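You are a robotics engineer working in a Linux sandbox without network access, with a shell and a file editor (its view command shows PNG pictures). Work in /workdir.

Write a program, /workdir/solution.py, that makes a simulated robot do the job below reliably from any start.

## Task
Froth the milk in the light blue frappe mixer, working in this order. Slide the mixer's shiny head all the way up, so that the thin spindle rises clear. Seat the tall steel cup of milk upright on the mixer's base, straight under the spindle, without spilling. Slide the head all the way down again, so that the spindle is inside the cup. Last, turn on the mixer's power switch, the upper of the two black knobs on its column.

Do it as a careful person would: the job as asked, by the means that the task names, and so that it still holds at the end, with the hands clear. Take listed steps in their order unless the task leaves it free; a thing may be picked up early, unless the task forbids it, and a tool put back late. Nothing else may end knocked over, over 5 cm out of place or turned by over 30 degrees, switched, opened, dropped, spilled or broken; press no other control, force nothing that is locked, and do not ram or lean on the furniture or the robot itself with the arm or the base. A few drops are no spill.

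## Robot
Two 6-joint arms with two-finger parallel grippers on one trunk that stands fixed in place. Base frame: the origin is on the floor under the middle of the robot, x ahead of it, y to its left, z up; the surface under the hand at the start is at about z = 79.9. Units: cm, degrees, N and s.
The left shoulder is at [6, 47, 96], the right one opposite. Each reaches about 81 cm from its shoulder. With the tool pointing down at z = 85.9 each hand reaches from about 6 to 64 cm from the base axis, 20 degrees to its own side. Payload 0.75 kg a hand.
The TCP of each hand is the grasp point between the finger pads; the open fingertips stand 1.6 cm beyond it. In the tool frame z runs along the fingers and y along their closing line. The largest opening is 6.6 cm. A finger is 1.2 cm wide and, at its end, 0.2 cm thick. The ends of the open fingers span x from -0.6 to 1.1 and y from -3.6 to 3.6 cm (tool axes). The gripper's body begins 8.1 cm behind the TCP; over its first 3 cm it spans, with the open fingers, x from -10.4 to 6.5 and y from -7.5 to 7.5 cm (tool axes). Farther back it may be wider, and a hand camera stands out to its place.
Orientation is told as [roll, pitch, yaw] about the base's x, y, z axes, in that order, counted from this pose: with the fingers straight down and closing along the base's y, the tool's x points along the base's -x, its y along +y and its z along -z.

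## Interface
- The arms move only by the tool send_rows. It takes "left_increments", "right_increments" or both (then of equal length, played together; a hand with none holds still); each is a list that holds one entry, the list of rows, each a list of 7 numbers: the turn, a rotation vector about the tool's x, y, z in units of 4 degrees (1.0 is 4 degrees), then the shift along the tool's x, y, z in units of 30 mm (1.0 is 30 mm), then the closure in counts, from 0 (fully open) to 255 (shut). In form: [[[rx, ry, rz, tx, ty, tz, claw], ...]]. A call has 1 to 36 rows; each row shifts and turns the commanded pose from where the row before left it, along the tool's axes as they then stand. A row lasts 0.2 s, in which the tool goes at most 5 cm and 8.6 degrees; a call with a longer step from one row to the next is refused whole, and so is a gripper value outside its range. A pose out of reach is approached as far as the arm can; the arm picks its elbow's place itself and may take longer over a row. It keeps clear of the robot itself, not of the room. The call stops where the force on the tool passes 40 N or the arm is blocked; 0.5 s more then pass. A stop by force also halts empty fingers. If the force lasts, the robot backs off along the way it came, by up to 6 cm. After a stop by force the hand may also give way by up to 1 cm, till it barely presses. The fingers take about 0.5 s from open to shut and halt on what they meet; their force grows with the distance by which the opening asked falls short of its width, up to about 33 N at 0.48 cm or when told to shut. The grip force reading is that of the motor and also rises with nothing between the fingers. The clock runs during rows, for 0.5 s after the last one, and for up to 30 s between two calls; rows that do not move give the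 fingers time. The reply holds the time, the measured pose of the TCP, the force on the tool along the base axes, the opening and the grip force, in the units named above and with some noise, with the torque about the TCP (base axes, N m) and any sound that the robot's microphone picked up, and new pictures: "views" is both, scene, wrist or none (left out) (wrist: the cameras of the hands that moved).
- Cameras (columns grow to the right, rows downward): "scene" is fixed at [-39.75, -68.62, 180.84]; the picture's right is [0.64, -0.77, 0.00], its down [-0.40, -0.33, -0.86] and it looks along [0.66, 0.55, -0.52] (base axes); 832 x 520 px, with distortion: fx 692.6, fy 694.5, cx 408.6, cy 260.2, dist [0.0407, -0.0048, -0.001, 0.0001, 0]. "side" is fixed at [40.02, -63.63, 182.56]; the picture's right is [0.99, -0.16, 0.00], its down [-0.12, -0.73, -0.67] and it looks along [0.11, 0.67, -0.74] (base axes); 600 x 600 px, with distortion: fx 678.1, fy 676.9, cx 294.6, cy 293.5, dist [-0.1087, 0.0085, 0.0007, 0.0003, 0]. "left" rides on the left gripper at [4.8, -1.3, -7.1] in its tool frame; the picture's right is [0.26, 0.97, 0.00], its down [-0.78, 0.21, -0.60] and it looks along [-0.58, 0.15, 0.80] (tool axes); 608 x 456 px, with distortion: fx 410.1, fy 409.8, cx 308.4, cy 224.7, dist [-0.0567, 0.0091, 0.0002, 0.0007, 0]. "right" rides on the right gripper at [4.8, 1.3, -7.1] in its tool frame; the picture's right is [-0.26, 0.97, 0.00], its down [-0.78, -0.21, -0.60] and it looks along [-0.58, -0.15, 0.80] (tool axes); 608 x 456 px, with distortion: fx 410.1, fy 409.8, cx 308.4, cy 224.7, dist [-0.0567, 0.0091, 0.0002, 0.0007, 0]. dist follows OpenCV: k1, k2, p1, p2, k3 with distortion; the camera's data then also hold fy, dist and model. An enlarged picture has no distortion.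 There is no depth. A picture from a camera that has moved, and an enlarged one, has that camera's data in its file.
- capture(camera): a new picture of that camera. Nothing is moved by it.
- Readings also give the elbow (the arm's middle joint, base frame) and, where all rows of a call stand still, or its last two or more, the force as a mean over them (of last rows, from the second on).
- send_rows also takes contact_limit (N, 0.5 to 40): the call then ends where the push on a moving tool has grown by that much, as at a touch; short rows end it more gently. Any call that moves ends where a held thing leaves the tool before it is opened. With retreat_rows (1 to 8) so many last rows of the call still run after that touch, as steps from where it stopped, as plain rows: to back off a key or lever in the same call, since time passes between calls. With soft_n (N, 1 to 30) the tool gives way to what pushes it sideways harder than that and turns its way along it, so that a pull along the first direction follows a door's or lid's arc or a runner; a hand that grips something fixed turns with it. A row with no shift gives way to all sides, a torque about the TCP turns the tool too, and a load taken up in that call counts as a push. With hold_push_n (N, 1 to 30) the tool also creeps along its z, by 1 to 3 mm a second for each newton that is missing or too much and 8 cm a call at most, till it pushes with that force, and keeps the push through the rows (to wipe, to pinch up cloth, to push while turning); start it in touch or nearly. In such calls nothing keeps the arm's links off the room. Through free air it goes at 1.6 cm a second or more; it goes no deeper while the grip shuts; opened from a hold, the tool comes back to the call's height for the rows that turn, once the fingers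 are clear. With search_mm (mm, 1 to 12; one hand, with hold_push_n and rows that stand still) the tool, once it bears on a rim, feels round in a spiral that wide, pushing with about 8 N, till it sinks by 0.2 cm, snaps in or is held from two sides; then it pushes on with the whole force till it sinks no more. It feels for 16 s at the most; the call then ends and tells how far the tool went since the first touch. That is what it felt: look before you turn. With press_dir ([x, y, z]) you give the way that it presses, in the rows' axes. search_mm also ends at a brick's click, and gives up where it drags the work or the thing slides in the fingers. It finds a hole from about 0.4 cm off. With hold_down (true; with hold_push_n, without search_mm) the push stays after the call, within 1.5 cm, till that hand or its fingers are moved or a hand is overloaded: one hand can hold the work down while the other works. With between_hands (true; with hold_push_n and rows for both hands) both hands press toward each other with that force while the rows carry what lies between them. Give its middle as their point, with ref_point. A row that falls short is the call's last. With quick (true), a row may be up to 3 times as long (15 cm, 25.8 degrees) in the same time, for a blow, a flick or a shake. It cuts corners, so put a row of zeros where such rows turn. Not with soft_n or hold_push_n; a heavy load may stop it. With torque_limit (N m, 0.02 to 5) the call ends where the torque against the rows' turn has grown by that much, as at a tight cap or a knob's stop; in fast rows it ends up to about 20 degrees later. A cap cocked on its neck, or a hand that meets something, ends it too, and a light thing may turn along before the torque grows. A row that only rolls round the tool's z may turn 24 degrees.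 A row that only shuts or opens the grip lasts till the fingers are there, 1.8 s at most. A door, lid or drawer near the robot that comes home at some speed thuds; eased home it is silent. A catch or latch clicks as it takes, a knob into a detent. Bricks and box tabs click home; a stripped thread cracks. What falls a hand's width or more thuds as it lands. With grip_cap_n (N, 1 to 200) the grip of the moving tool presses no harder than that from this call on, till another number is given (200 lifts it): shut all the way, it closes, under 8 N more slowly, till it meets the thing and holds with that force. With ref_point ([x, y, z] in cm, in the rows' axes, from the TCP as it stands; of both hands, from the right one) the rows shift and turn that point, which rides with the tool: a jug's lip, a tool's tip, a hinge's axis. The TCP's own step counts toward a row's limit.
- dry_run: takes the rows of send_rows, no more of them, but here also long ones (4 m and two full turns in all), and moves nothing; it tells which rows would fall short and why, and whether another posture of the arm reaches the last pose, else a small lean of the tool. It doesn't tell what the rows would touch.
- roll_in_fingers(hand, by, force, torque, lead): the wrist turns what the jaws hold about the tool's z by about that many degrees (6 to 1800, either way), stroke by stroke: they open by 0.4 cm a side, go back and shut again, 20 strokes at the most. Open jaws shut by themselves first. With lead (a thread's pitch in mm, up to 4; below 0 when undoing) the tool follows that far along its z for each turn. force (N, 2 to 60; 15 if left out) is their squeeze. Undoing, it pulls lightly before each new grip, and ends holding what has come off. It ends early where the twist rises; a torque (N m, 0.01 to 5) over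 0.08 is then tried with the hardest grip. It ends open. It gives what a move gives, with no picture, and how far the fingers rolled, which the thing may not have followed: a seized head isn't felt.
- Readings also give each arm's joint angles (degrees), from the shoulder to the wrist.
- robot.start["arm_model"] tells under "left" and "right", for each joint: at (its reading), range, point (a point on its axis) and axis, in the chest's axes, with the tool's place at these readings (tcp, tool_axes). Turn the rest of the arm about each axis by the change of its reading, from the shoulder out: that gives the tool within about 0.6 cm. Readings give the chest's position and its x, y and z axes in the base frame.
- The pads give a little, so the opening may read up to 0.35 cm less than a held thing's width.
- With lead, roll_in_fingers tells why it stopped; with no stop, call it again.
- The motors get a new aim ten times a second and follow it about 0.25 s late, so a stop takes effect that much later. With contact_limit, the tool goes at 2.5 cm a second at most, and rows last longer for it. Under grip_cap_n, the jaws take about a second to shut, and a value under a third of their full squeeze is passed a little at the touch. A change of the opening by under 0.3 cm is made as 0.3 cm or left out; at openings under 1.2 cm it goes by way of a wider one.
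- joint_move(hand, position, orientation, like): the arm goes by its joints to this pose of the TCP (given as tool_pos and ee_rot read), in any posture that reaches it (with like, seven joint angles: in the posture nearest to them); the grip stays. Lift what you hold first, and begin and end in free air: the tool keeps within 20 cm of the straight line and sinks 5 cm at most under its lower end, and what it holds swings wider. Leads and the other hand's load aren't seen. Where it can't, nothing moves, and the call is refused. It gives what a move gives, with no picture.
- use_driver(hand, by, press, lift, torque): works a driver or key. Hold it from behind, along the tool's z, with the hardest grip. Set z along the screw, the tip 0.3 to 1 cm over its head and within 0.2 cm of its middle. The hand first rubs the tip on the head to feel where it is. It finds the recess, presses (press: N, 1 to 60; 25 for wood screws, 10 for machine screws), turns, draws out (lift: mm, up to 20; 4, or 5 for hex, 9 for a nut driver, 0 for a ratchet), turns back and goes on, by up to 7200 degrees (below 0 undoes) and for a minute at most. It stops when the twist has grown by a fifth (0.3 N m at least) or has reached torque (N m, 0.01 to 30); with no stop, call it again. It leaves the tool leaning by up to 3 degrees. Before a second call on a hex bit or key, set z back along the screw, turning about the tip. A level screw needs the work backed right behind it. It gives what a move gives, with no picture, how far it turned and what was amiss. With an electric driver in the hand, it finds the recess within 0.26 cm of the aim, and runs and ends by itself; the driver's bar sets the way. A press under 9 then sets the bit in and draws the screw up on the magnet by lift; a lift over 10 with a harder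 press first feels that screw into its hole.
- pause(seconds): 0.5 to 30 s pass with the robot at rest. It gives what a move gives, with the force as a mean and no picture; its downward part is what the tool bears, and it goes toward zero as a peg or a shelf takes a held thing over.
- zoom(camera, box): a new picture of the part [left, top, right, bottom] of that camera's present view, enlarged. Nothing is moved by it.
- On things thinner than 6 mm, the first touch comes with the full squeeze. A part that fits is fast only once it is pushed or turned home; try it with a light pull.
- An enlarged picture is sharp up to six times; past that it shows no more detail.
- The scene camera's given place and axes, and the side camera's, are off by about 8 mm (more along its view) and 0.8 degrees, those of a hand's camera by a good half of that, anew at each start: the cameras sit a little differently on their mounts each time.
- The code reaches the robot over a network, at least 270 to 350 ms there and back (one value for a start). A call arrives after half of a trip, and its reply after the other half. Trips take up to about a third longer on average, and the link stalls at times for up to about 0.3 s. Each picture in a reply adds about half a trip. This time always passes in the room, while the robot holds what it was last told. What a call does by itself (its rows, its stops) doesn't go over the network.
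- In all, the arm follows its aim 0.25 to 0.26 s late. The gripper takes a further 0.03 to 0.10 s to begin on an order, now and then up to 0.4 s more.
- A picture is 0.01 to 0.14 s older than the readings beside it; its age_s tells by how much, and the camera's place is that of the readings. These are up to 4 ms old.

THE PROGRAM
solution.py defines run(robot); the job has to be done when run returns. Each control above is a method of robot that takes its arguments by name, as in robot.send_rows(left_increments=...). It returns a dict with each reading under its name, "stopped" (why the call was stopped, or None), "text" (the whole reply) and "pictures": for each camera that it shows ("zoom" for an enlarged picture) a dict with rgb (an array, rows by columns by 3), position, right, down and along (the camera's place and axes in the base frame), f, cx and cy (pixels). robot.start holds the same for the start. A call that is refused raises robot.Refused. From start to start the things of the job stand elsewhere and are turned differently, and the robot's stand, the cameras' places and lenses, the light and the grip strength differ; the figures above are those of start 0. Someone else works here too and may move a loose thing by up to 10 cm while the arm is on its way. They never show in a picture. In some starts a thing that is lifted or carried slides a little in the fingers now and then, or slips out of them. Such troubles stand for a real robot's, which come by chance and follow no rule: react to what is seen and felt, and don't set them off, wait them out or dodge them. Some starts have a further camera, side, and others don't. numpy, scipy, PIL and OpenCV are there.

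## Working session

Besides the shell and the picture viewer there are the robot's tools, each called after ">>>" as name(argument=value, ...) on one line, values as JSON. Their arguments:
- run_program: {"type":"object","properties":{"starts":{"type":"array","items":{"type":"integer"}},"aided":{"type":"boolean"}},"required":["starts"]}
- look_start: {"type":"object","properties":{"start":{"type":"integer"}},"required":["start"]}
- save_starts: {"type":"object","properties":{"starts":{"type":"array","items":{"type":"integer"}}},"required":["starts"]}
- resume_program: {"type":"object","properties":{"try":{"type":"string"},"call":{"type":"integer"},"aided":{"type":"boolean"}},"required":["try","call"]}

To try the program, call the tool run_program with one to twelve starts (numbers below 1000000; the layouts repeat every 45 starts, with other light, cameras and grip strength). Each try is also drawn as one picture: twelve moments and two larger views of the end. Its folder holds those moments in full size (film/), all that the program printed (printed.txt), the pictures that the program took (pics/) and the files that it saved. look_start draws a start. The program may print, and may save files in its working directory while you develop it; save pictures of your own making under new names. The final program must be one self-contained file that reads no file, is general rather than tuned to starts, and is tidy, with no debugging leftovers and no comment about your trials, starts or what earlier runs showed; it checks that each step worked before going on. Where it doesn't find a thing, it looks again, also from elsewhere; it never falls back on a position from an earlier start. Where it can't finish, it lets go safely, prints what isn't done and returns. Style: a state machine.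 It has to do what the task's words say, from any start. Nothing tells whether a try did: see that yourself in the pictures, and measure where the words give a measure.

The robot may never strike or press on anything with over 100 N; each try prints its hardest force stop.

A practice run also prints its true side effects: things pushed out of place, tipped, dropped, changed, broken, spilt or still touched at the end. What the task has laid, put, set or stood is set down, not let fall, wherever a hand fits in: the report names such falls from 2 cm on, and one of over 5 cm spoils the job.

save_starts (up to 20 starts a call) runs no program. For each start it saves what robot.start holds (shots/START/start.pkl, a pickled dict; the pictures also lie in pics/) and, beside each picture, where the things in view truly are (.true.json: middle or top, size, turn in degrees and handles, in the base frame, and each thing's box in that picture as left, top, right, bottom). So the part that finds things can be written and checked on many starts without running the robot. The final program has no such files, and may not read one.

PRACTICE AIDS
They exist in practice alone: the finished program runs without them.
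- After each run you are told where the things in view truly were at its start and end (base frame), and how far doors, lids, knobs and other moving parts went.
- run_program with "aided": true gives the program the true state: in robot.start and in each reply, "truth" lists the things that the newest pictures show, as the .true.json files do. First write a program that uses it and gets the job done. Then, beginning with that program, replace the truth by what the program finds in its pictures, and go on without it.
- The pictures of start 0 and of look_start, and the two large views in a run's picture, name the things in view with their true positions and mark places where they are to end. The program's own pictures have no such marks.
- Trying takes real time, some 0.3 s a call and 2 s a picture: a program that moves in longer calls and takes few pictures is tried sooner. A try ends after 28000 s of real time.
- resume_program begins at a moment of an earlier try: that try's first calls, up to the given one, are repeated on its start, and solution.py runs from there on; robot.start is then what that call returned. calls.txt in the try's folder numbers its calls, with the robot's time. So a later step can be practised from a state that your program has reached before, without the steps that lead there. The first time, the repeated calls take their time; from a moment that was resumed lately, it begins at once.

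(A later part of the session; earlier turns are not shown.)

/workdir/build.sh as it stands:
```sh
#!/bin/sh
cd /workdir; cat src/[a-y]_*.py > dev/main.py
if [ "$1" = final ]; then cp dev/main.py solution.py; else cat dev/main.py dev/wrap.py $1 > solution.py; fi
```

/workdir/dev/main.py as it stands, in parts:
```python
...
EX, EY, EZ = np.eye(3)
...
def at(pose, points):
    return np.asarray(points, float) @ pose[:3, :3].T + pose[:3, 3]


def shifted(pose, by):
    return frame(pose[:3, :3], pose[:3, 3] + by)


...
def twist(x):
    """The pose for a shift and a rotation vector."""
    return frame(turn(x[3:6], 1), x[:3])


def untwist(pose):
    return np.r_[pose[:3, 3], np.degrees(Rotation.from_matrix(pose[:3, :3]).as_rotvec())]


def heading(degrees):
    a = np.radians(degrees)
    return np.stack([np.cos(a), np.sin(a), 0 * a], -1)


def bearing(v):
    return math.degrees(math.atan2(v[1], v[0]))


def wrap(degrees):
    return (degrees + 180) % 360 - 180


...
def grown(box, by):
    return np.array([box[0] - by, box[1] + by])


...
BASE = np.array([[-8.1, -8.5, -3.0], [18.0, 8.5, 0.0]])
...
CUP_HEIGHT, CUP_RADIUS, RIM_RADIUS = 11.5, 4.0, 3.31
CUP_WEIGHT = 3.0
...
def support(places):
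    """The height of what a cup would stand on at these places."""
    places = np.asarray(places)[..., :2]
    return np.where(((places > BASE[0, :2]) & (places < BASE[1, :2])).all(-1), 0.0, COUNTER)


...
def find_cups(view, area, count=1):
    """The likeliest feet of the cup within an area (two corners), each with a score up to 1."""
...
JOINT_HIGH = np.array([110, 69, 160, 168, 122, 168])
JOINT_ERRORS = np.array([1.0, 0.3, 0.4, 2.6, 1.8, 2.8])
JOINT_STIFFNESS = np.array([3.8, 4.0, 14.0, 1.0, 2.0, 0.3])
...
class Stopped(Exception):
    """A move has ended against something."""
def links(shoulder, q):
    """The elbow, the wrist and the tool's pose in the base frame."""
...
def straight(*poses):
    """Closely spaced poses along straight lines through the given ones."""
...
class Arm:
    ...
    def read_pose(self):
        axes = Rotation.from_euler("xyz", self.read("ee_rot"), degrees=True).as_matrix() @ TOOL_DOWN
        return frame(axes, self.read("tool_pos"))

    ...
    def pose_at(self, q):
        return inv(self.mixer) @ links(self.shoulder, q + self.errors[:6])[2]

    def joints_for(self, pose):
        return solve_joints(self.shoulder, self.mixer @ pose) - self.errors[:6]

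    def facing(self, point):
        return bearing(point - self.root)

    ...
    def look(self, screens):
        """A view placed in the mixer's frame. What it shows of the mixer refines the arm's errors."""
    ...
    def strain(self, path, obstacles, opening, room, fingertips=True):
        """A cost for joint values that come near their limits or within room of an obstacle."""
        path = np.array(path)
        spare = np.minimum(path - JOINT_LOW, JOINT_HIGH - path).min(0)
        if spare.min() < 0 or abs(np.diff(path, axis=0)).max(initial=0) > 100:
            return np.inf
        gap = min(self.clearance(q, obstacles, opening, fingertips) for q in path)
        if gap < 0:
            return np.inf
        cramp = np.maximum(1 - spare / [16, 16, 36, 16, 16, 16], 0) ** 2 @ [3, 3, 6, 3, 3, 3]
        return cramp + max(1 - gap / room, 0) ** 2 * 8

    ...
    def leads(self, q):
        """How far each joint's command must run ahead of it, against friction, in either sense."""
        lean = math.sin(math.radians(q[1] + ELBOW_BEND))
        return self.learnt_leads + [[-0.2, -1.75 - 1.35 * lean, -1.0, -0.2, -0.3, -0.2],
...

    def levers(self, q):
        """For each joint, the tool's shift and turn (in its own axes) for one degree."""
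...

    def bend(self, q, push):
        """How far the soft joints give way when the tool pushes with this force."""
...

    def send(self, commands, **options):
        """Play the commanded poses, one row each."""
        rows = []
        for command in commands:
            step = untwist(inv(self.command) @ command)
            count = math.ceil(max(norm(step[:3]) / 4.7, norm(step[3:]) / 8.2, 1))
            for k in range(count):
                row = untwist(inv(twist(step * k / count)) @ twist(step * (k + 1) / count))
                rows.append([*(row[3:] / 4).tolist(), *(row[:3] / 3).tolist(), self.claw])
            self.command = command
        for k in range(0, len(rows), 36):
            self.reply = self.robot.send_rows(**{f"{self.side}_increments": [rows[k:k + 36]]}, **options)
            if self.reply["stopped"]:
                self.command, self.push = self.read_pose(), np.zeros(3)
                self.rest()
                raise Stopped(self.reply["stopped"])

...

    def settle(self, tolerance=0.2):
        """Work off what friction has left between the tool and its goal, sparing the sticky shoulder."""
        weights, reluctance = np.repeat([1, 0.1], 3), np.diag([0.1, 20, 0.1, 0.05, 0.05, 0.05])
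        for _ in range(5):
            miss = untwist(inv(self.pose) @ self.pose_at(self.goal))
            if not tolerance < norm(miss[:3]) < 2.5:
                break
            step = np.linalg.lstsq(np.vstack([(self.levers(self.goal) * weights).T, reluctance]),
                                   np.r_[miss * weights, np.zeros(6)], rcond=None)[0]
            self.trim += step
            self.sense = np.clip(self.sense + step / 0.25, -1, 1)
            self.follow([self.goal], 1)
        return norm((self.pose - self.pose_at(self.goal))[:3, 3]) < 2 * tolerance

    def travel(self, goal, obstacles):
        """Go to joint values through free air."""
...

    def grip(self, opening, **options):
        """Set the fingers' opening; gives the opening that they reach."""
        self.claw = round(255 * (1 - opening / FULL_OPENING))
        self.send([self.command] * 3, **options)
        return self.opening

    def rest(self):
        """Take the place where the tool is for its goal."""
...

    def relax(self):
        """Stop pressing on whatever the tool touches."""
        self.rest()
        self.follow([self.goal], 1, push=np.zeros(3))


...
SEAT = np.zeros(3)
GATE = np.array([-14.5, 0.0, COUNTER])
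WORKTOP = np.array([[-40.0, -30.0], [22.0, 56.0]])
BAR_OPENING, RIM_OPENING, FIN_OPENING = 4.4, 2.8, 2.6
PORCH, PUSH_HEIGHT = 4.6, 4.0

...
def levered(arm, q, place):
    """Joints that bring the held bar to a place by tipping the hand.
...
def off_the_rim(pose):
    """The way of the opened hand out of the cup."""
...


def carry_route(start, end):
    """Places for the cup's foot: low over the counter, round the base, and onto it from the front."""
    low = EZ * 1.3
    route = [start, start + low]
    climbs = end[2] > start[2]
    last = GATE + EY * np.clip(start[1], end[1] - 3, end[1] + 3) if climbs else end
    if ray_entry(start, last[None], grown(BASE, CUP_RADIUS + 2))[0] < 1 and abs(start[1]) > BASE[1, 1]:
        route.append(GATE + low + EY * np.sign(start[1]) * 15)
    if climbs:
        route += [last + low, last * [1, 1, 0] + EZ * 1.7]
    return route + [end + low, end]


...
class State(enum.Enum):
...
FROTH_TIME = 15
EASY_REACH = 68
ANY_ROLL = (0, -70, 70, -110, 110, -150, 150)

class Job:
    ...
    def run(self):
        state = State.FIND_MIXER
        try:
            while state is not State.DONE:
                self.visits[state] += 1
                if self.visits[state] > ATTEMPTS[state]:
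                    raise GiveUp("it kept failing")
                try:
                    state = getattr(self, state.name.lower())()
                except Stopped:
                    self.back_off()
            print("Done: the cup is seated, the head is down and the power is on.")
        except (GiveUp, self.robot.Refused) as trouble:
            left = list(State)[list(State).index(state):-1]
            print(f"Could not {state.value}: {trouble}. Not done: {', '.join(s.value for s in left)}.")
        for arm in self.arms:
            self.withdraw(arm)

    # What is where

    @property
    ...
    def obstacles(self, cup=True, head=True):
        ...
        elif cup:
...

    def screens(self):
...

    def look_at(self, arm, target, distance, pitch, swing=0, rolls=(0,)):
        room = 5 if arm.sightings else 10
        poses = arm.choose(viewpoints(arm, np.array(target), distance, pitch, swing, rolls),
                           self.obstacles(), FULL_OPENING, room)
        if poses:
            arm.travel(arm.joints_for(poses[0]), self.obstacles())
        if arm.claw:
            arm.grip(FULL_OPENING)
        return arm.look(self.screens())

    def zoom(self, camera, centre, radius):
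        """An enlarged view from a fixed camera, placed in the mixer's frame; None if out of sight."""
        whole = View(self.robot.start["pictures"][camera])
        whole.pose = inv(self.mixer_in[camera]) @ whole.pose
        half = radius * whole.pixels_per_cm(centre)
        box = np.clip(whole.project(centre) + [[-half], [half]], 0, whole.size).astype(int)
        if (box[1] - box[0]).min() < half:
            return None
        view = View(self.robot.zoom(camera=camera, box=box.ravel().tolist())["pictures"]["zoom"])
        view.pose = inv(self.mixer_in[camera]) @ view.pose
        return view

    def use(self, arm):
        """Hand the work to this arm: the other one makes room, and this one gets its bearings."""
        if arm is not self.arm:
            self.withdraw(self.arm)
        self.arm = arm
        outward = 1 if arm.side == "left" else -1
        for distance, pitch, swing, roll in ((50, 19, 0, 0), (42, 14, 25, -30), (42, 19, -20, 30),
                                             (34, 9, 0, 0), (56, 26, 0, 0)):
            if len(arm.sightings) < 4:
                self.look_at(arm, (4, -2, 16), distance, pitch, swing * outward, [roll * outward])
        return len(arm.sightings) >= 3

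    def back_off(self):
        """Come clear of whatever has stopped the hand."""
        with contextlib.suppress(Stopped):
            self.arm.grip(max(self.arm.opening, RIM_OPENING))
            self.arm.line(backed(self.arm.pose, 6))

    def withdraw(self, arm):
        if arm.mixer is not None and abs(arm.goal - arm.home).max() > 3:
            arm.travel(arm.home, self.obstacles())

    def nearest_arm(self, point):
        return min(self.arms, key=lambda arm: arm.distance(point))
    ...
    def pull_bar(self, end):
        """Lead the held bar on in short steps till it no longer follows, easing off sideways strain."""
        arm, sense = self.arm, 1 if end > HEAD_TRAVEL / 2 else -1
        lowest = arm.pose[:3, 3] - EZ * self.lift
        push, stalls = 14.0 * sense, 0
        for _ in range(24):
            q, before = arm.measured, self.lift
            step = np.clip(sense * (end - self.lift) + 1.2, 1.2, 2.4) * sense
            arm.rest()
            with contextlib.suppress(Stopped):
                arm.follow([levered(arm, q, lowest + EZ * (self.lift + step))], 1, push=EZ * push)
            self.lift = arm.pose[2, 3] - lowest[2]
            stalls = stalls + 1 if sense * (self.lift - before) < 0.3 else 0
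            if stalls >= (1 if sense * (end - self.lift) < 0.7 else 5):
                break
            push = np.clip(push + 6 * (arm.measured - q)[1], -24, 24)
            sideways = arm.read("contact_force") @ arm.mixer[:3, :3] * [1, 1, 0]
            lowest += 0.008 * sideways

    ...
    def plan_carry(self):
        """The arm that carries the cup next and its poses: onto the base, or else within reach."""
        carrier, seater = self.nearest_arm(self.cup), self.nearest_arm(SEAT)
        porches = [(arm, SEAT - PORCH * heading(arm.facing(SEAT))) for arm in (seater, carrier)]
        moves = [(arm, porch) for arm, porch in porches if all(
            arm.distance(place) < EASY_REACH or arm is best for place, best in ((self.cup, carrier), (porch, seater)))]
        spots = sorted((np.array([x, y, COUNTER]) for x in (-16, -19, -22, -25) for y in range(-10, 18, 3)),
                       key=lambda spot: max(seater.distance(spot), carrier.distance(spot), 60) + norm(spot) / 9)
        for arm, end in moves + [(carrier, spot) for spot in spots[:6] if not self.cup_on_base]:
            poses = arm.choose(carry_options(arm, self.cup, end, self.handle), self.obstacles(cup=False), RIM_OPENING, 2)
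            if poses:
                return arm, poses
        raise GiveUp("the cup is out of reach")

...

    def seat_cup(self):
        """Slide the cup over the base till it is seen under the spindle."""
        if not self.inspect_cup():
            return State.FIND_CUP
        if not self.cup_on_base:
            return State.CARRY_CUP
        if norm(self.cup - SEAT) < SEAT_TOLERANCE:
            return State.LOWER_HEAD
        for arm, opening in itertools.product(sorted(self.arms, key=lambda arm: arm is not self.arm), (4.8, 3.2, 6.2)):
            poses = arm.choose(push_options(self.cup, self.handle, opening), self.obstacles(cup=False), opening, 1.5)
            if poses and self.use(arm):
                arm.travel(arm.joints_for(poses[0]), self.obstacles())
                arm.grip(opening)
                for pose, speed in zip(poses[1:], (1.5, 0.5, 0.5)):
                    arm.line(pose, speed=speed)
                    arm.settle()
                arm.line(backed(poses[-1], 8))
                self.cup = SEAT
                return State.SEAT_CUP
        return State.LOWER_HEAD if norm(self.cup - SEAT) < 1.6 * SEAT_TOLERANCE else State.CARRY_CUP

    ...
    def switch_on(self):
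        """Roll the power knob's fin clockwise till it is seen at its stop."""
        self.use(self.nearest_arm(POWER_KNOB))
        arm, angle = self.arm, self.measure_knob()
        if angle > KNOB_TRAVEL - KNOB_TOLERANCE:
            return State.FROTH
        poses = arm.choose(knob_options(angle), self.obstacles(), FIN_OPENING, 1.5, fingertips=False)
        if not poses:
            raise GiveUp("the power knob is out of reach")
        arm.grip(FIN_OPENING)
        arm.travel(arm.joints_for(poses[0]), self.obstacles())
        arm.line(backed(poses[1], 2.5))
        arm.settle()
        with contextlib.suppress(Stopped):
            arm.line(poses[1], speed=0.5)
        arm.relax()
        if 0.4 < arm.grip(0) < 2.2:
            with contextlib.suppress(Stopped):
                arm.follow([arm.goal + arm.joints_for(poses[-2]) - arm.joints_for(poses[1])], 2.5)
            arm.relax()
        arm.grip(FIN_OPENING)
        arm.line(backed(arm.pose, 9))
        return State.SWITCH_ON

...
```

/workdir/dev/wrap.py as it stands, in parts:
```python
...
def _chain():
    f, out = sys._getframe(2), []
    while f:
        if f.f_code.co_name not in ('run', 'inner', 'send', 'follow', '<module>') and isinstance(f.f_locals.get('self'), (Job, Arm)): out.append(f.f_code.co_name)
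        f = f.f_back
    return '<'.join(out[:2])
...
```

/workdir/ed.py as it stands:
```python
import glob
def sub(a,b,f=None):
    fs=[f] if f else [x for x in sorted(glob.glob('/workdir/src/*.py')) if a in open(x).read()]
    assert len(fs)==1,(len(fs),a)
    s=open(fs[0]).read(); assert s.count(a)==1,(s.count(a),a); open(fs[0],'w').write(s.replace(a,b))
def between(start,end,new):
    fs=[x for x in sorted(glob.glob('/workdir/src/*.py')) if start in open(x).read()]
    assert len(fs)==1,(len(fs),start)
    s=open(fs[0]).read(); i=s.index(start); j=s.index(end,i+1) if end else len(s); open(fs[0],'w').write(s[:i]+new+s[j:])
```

```bash
cd /workdir && cat > e3.py <<'E'
from ed import *
between("    def send(self, commands", "    def settle(", '''    def send(self, commands):
        """Play the commanded poses, one row each."""
        rows = []
        for command in commands:
            step = untwist(inv(self.command) @ command)
            count = math.ceil(max(norm(step[:3]) / 4.7, norm(step[3:]) / 8.2, 1))
            for k in range(count):
                row = untwist(inv(twist(step * k / count)) @ twist(step * (k + 1) / count))
                rows.append([*(row[3:] / 4).tolist(), *(row[:3] / 3).tolist(), self.claw])
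            self.command = command
        for k in range(0, len(rows), 36):
            self.reply = self.robot.send_rows(**{f"{self.side}_increments": [rows[k:k + 36]]})
            if self.reply["stopped"]:
                self.command = self.read_pose()
                self.rest()
                raise Stopped(self.reply["stopped"])

    def milestones(self, path):
        """How far it is from the present goal to each of these joint values, turns counted in."""
        path = np.array([self.goal, *path])
        poses = [links(self.shoulder, q)[2] for q in path]
        steps = np.array([untwist(inv(a) @ b) for a, b in zip(poses, poses[1:])])
        return np.cumsum(1e-6 + np.max([norm(steps[:, :3], axis=1), norm(steps[:, 3:], axis=1) / 2,
                                        abs(np.diff(path, axis=0)).max(1) / 3], axis=0))

    def glide(self, path, speed, push=None):
        """Ease through joint values at about this speed (cm a row), ending with this push on the work."""
        marks, path = np.r_[0, self.milestones(path)], np.array([self.goal, *path])
        count = math.ceil(marks[-1] / speed) + 3
        pace = np.minimum(np.minimum(np.arange(count), np.arange(count)[::-1]) + 0.5, 3)
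        commands = []
        old_push, self.push = self.push, self.push if push is None else np.array(push, float)
        for share in np.cumsum(pace) / pace.sum():
            q = np.array([np.interp(share * marks[-1], marks, joint) for joint in path.T])
            self.sense = np.clip(self.sense + (q - self.goal) / 0.08, -1, 1)
            self.goal = q
            back, forth = self.leads(q)
            lead = self.trim + back + (forth - back) * (1 + self.sense) / 2
            if old_push.any() or self.push.any():
                lead += self.bend(q, old_push + share * (self.push - old_push))
            commands.append(links(self.shoulder, q + lead)[2])
        self.send(commands)

    def follow(self, path, speed, push=None):
        """Glide along the path. A stretched arm's own friction may stop it: go on while that gains ground."""
        while True:
            to_go, opening = self.milestones(path)[-1], self.opening
            try:
                return self.glide(path, speed, push)
            except Stopped:
                passed = norm(np.array(path) - self.goal, axis=1).argmin()
                path = path[min(passed + 1, len(path) - 1):]
                gained = to_go - self.milestones(path)[-1]
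                if self.goal[2] > STRETCHED_ELBOW or gained < 0.1 or self.opening < opening / 2:
                    raise

    def line(self, *poses, speed=1.5, push=None):
        path = straight(self.pose_at(self.goal), *poses)[1:]
        self.follow([self.joints_for(pose) for pose in path], speed, push)

''')
sub("            self.follow([self.goal], 1)\n        return norm((self.pose - self.pose_at(self.goal))[:3, 3]) < 2 * tolerance\n", "            with contextlib.suppress(Stopped):\n                self.glide([goal], 1)\n")
sub("        for _ in range(5):\n            miss = untwist(inv(self.pose) @ self.pose_at(self.goal))","        goal = self.goal\n        for _ in range(5):\n            miss = untwist(inv(self.pose) @ self.pose_at(goal))")
sub("(self.levers(self.goal) * weights)","(self.levers(goal) * weights)")
sub("def grip(self, opening, **options)","def grip(self, opening)")
sub("self.send([self.command] * 3, **options)","self.send([self.command] * 3)")
sub("        self.follow([self.goal], 1, push=np.zeros(3))","        with contextlib.suppress(Stopped):\n            self.glide([self.goal], 1, push=np.zeros(3))")
sub("JOINT_ERRORS =","STRETCHED_ELBOW = 70\nJOINT_ERRORS =")
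sub("arm.follow([levered(","arm.glide([levered(")
sub("arm.follow([arm.goal + arm.joints_for","arm.glide([arm.goal + arm.joints_for")
sub("PORCH, PUSH_HEIGHT = 4.6, 4.0","PUSH_HEIGHT = 4.0")
sub("WORKTOP = ","PORCHES = np.array([[-4.4, 4.6, 0.0], [-4.4, -4.6, 0.0]])\nWORKTOP = ")
sub("last * [1, 1, 0] + EZ * 1.7]","last * [1, 1, 0] + low]")
sub("low = EZ * 1.3","low = EZ * 1.4")
sub("porches = [(arm, SEAT - PORCH * heading(arm.facing(SEAT))) for arm in (seater, carrier)]","porches = [(arm, min(PORCHES, key=arm.distance)) for arm in (seater, carrier)]")
sub("@ [3, 3, 6, 3, 3, 3]","@ [3, 3, 10, 3, 3, 3]")
between("        arm.travel(arm.joints_for(poses[0]), self.obstacles())\n        arm.grip(RIM_OPENING)", "    def seat_cup(", '''        arm.travel(arm.joints_for(poses[0]), self.obstacles())
        self.cup_has_stayed()
        arm.grip(RIM_OPENING)
        arm.line(poses[1])
        arm.settle()
        self.cup_has_stayed()
        arm.line(poses[2], speed=0.7)
        if arm.pose[2, 3] < poses[2][2, 3] + 0.6 and EMPTY < arm.grip(0) < 1.3:
            self.bring_cup(poses[3:-3])
        arm.grip(RIM_OPENING)
        arm.line(*off_the_rim(arm.pose), speed=1)
        return State.SEAT_CUP if self.cup_on_base else State.CARRY_CUP

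    def cup_has_stayed(self):
        score, foot = find_cups(self.arm.look(self.screens()), grown([self.cup[:2]] * 2, 4))[0]
        return score > 0.5 and norm(foot - self.cup) < 0.8

    def bring_cup(self, poses):
        """Carry the pinched cup through the poses for as long as it does not slide; set it down."""
        arm, first = self.arm, self.arm.pose
        held, reached, firm = at(inv(first), self.cup), None, None
        for pose in poses:
            try:
                arm.line(pose, speed=1.3, push=EZ * CUP_WEIGHT)
            except Stopped:
                if arm.opening > EMPTY and reached is not None and overhangs(at(arm.pose, held)):
                    with contextlib.suppress(Stopped):
                        arm.line(reached)
                break
            reached, firm = pose, firm or max(0.75 * arm.opening, EMPTY)
            if arm.opening > firm:
                arm.settle(0.4)
            if arm.opening <= firm:
                break
        foot = self.set_down(held)
        turned = wrap(bearing(arm.pose[:, 1]) - bearing(first[:, 1]))
        self.cup, self.votes = np.r_[foot[:2], support(foot)], np.roll(self.votes, round(turned / 3))

    def set_down(self, held):
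        """Lower the cup, its foot at this place in the hand, till it stands; gives the foot's place."""
        arm, before = self.arm, np.inf
        foot = at(arm.pose, held)
        with contextlib.suppress(Stopped):
            while arm.opening > EMPTY and support(foot) + 0.15 < foot[2] < before - 0.12:
                arm.line(shifted(arm.pose_at(arm.goal), EZ * (support(foot) - foot[2] - 0.1)), speed=0.5)
                foot, before = at(arm.pose, held), foot[2]
        arm.relax()
        return foot

''')
sub("EASY_REACH = 68","EASY_REACH = 68\nEMPTY = 0.1")
sub("def carry_route(",'''def overhangs(foot):
    """Whether a cup set down here would topple over the base's edge."""
    return -2.5 < np.maximum(BASE[0] - foot, foot - BASE[1])[:2].max() < CUP_RADIUS + 0.7


def carry_route(''')
sub('''        for arm in self.arms:
            self.withdraw(arm)

    # What''','''        for arm in self.arms:
            with contextlib.suppress(GiveUp, Stopped, self.robot.Refused):
                self.withdraw(arm)

    # What''')
E
python3 e3.py && sed -i "s/'send', 'follow', /'send', 'follow', 'glide', /" dev/wrap.py && ./build.sh && cat off2.py && python3 off2.py | cut -c1-150
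```

```text
from off import *
import time
for s in range(45):
    j=fake(s); j.lift=12; out='%2d %s'%(s,j.cup[:2].round()); t=time.time()
    for k in range(3):
        try: a,P=j.plan_carry()
        except GiveUp as e: out+=' FAIL'; break
        f=at(P[-3]@inv(P[2]),j.cup); j.cup=np.r_[f[:2],support(f)]; j.votes=np.roll(j.votes,round(wrap(bearing(P[-3][:,1])-bearing(P[2][:,1]))/3))
        Q=np.array([a.joints_for(p) for p in P])
        out+=' | %s p%.0f q2 %d q5 %d gap %.1f %s'%(a.side[0],np.degrees(np.arcsin(-P[2][2,2])),Q[:,2].min(),Q[:,4].min(),min(a.clearance(q,j.obstacles(cup=False),2.8) for q in Q),j.cup[:2].round())
        if j.cup_on_base: break
    for w in (4.8,3.2,6.2):
        P=a.choose(push_options(j.cup,j.handle,w),j.obstacles(cup=False),w,1.5)
        if P: Q=np.array([a.joints_for(p) for p in P]); out+=' push %s p%.0f q5 %d'%(w,np.degrees(np.arcsin(-P[2][2,2])),Q[:,4].min()); break
    print(out,'%.1fs'%(time.time()-t))
 0 [-21.  16.] | r p54 q2 63 q5 29 gap 1.5 [-4. -5.] push 4.8 p32 q5 25 0.2s
 1 [-16.  25.] | l p58 q2 54 q5 25 gap 1.9 [-4.  5.] push 4.8 p32 q5 19 0.2s
 2 [-14.  25.] | l p58 q2 73 q5 35 gap 5.2 [-25.  14.] | r p54 q2 60 q5 29 gap 2.4 [-4. -5.] push 4.8 p32 q5 27 0.2s
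 3 [ 5. 15.] | l p46 q2 51 q5 20 gap 2.8 [-19.   5.] | r p54 q2 64 q5 30 gap 1.8 [-4. -5.] push 4.8 p24 q5 20 0.3s
 4 [-14.  27.] | l p58 q2 79 q5 30 gap 6.0 [-25.   2.] | r p54 q2 54 q5 28 gap 1.7 [-4. -5.] push 4.8 p24 q5 21 0.3s
 5 [ 8. 19.] | l p42 q2 43 q5 16 gap 5.3 [-19.   2.] | r p54 q2 57 q5 32 gap 1.7 [-4. -5.] push 4.8 p32 q5 18 0.4s
 6 [-13.  17.] | l p54 q2 53 q5 24 gap 1.7 [-4.  5.] push 4.8 p32 q5 19 0.2s
 7 [-10.  26.] | l p58 q2 72 q5 37 gap 4.7 [-25.  11.] | r p54 q2 71 q5 29 gap 1.8 [-4. -5.] push 4.8 p24 q5 23 0.3s
 8 [-11.  18.] | l p50 q2 55 q5 22 gap 2.0 [-4.  5.] push 4.8 p32 q5 23 0.3s
 9 [-26.  35.] | l p58 q2 74 q5 37 gap 2.7 [-25.  11.] | r p50 q2 56 q5 25 gap 1.6 [-4. -5.] push 6.2 p32 q5 39 0.4s
10 [-3. 28.] | l p46 q2 49 q5 26 gap 0.7 [-25.  17.] | r p50 q2 64 q5 24 gap 1.8 [-4. -5.] push 4.8 p32 q5 31 0.5s
11 [-15.  20.] | l p58 q2 77 q5 35 gap 4.5 [-22.   8.] | r p54 q2 69 q5 30 gap 1.8 [-4. -5.] push 4.8 p24 q5 20 0.3s
12 [ 5. 25.] | l p37 q2 55 q5 23 gap 0.9 [-25.  11.] | r p54 q2 57 q5 27 gap 2.1 [-4. -5.] push 4.8 p32 q5 22 0.4s
13 [-18.  26.] | r p50 q2 56 q5 23 gap 2.7 [-4. -5.] push 4.8 p40 q5 49 0.2s
14 [-9. 29.] | l p58 q2 73 q5 34 gap 2.7 [-22.   2.] | r p50 q2 58 q5 25 gap 1.8 [-4. -5.] push 4.8 p32 q5 17 0.3s
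15 [-2. 16.] | l p50 q2 55 q5 22 gap 2.1 [-4.  5.] push 4.8 p32 q5 31 0.3s
16 [-7. 15.] | l p58 q2 62 q5 36 gap 6.8 [-22.   2.] | r p54 q2 54 q5 30 gap 2.0 [-4. -5.] push 4.8 p24 q5 21 0.3s
17 [-21.  14.] | r p50 q2 59 q5 26 gap 2.3 [-4. -5.] push 4.8 p24 q5 18 0.2s
18 [ 3. 18.] | l p58 q2 67 q5 25 gap 1.9 [-4.  5.] push 4.8 p32 q5 34 0.2s
19 [-4. 23.] | l p54 q2 53 q5 31 gap 5.1 [-25.   8.] | r p54 q2 59 q5 31 gap 1.8 [-4. -5.] push 4.8 p24 q5 19 0.3s
20 [-18.   8.] | r p50 q2 55 q5 24 gap 2.8 [-4. -5.] push 4.8 p32 q5 30 0.2s
21 [-0. 15.] | l p54 q2 54 q5 30 gap 8.9 [-22.   2.] | r p50 q2 55 q5 25 gap 2.1 [-4. -5.] push 4.8 p40 q5 20 0.3s
22 [-22.  33.] | l p54 q2 59 q5 33 gap 1.8 [-4.  5.] push 4.8 p32 q5 25 0.3s
23 [-19.  25.] | l p58 q2 75 q5 31 gap 9.0 [-25.   8.] | r p54 q2 65 q5 30 gap 1.8 [-4. -5.] push 4.8 p24 q5 20 0.3s
24 [-16.  11.] | l p54 q2 52 q5 23 gap 1.9 [-4.  5.] push 4.8 p32 q5 28 0.2s
25 [-20.  16.] | r p50 q2 54 q5 26 gap 2.3 [-4. -5.] push 4.8 p24 q5 21 0.2s
26 [-12.  24.] | l p58 q2 63 q5 38 gap 4.2 [-25.  17.] | r p50 q2 60 q5 28 gap 1.8 [-4. -5.] push 4.8 p32 q5 30 0.3s
27 [-26.  20.] | l p58 q2 76 q5 24 gap 9.5 [-25.   2.] | r p50 q2 50 q5 23 gap 2.4 [-4. -5.] push 4.8 p32 q5 18 0.3s
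28 [-12.  25.] | l p58 q2 74 q5 34 gap 6.3 [-22.   8.] | r p54 q2 68 q5 30 gap 1.8 [-4. -5.] push 4.8 p24 q5 21 0.3s
29 [-19.  15.] | l p54 q2 56 q5 29 gap 2.0 [-4.  5.] push 4.8 p32 q5 18 0.2s
30 [-11.  28.] | l p54 q2 76 q5 32 gap 1.3 [-25.  11.] | r p50 q2 54 q5 26 gap 2.4 [-4. -5.] push 4.8 p32 q5 21 0.4s
31 [-23.  24.] | r p50 q2 52 q5 32 gap 2.9 [-4. -5.] push 4.8 p32 q5 34 0.2s
32 [-10.  34.] | l p46 q2 80 q5 34 gap 1.1 [-22.  11.] | r p54 q2 72 q5 27 gap 1.8 [-4. -5.] push 4.8 p32 q5 10 0.5s
33 [-6. 19.] | l p58 q2 84 q5 27 gap 1.9 [-4.  5.] push 4.8 p32 q5 35 0.2s
34 [-20.  35.] | l p58 q2 76 q5 23 gap 4.9 [-25.  11.] | r p54 q2 63 q5 27 gap 2.0 [-4. -5.] push 4.8 p32 q5 21 0.2s
35 [-0. 23.] | l p50 q2 58 q5 24 gap 4.3 [-22.   8.] | r p54 q2 69 q5 29 gap 1.8 [-4. -5.] push 4.8 p24 q5 22 0.3s
36 [-22.  25.] | l p54 q2 64 q5 33 gap 1.7 [-4.  5.] push 4.8 p32 q5 20 0.3s
37 [ 0. 26.] | l p46 q2 50 q5 29 gap 1.7 [-25.   8.] | r p54 q2 60 q5 30 gap 1.8 [-4. -5.] push 4.8 p40 q5 26 0.3s
38 [-10.  30.] | l p58 q2 69 q5 36 gap 4.2 [-25.  11.] | r p50 q2 57 q5 24 gap 2.5 [-4. -5.] push 4.8 p32 q5 23 0.3s
39 [-18.  13.] | r p54 q2 61 q5 30 gap 2.1 [-4. -5.] push 4.8 p24 q5 22 0.2s
40 [-14.  24.] | l p54 q2 56 q5 27 gap 1.9 [-4.  5.] push 4.8 p32 q5 27 0.2s
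41 [-7. 20.] | l p46 q2 45 q5 29 gap 2.1 [-25.  17.] | r p50 q2 50 q5 27 gap 1.8 [-4. -5.] push 4.8 p32 q5 32 0.4s
42 [-5. 18.] | l p58 q2 63 q5 36 gap 2.8 [-25.   5.] | r p50 q2 57 q5 23 gap 1.8 [-4. -5.] push 4.8 p40 q5 30 0.3s
43 [-29.  28.] | l p58 q2 72 q5 25 gap 9.5 [-25.  11.] | r p54 q2 68 q5 30 gap 1.8 [-4. -5.] push 4.8 p24 q5 22 0.2s
44 [-22.   6.] | r p50 q2 56 q5 25 gap 2.3 [-4. -5.] push 4.8 p24 q5 17 0.2s
```

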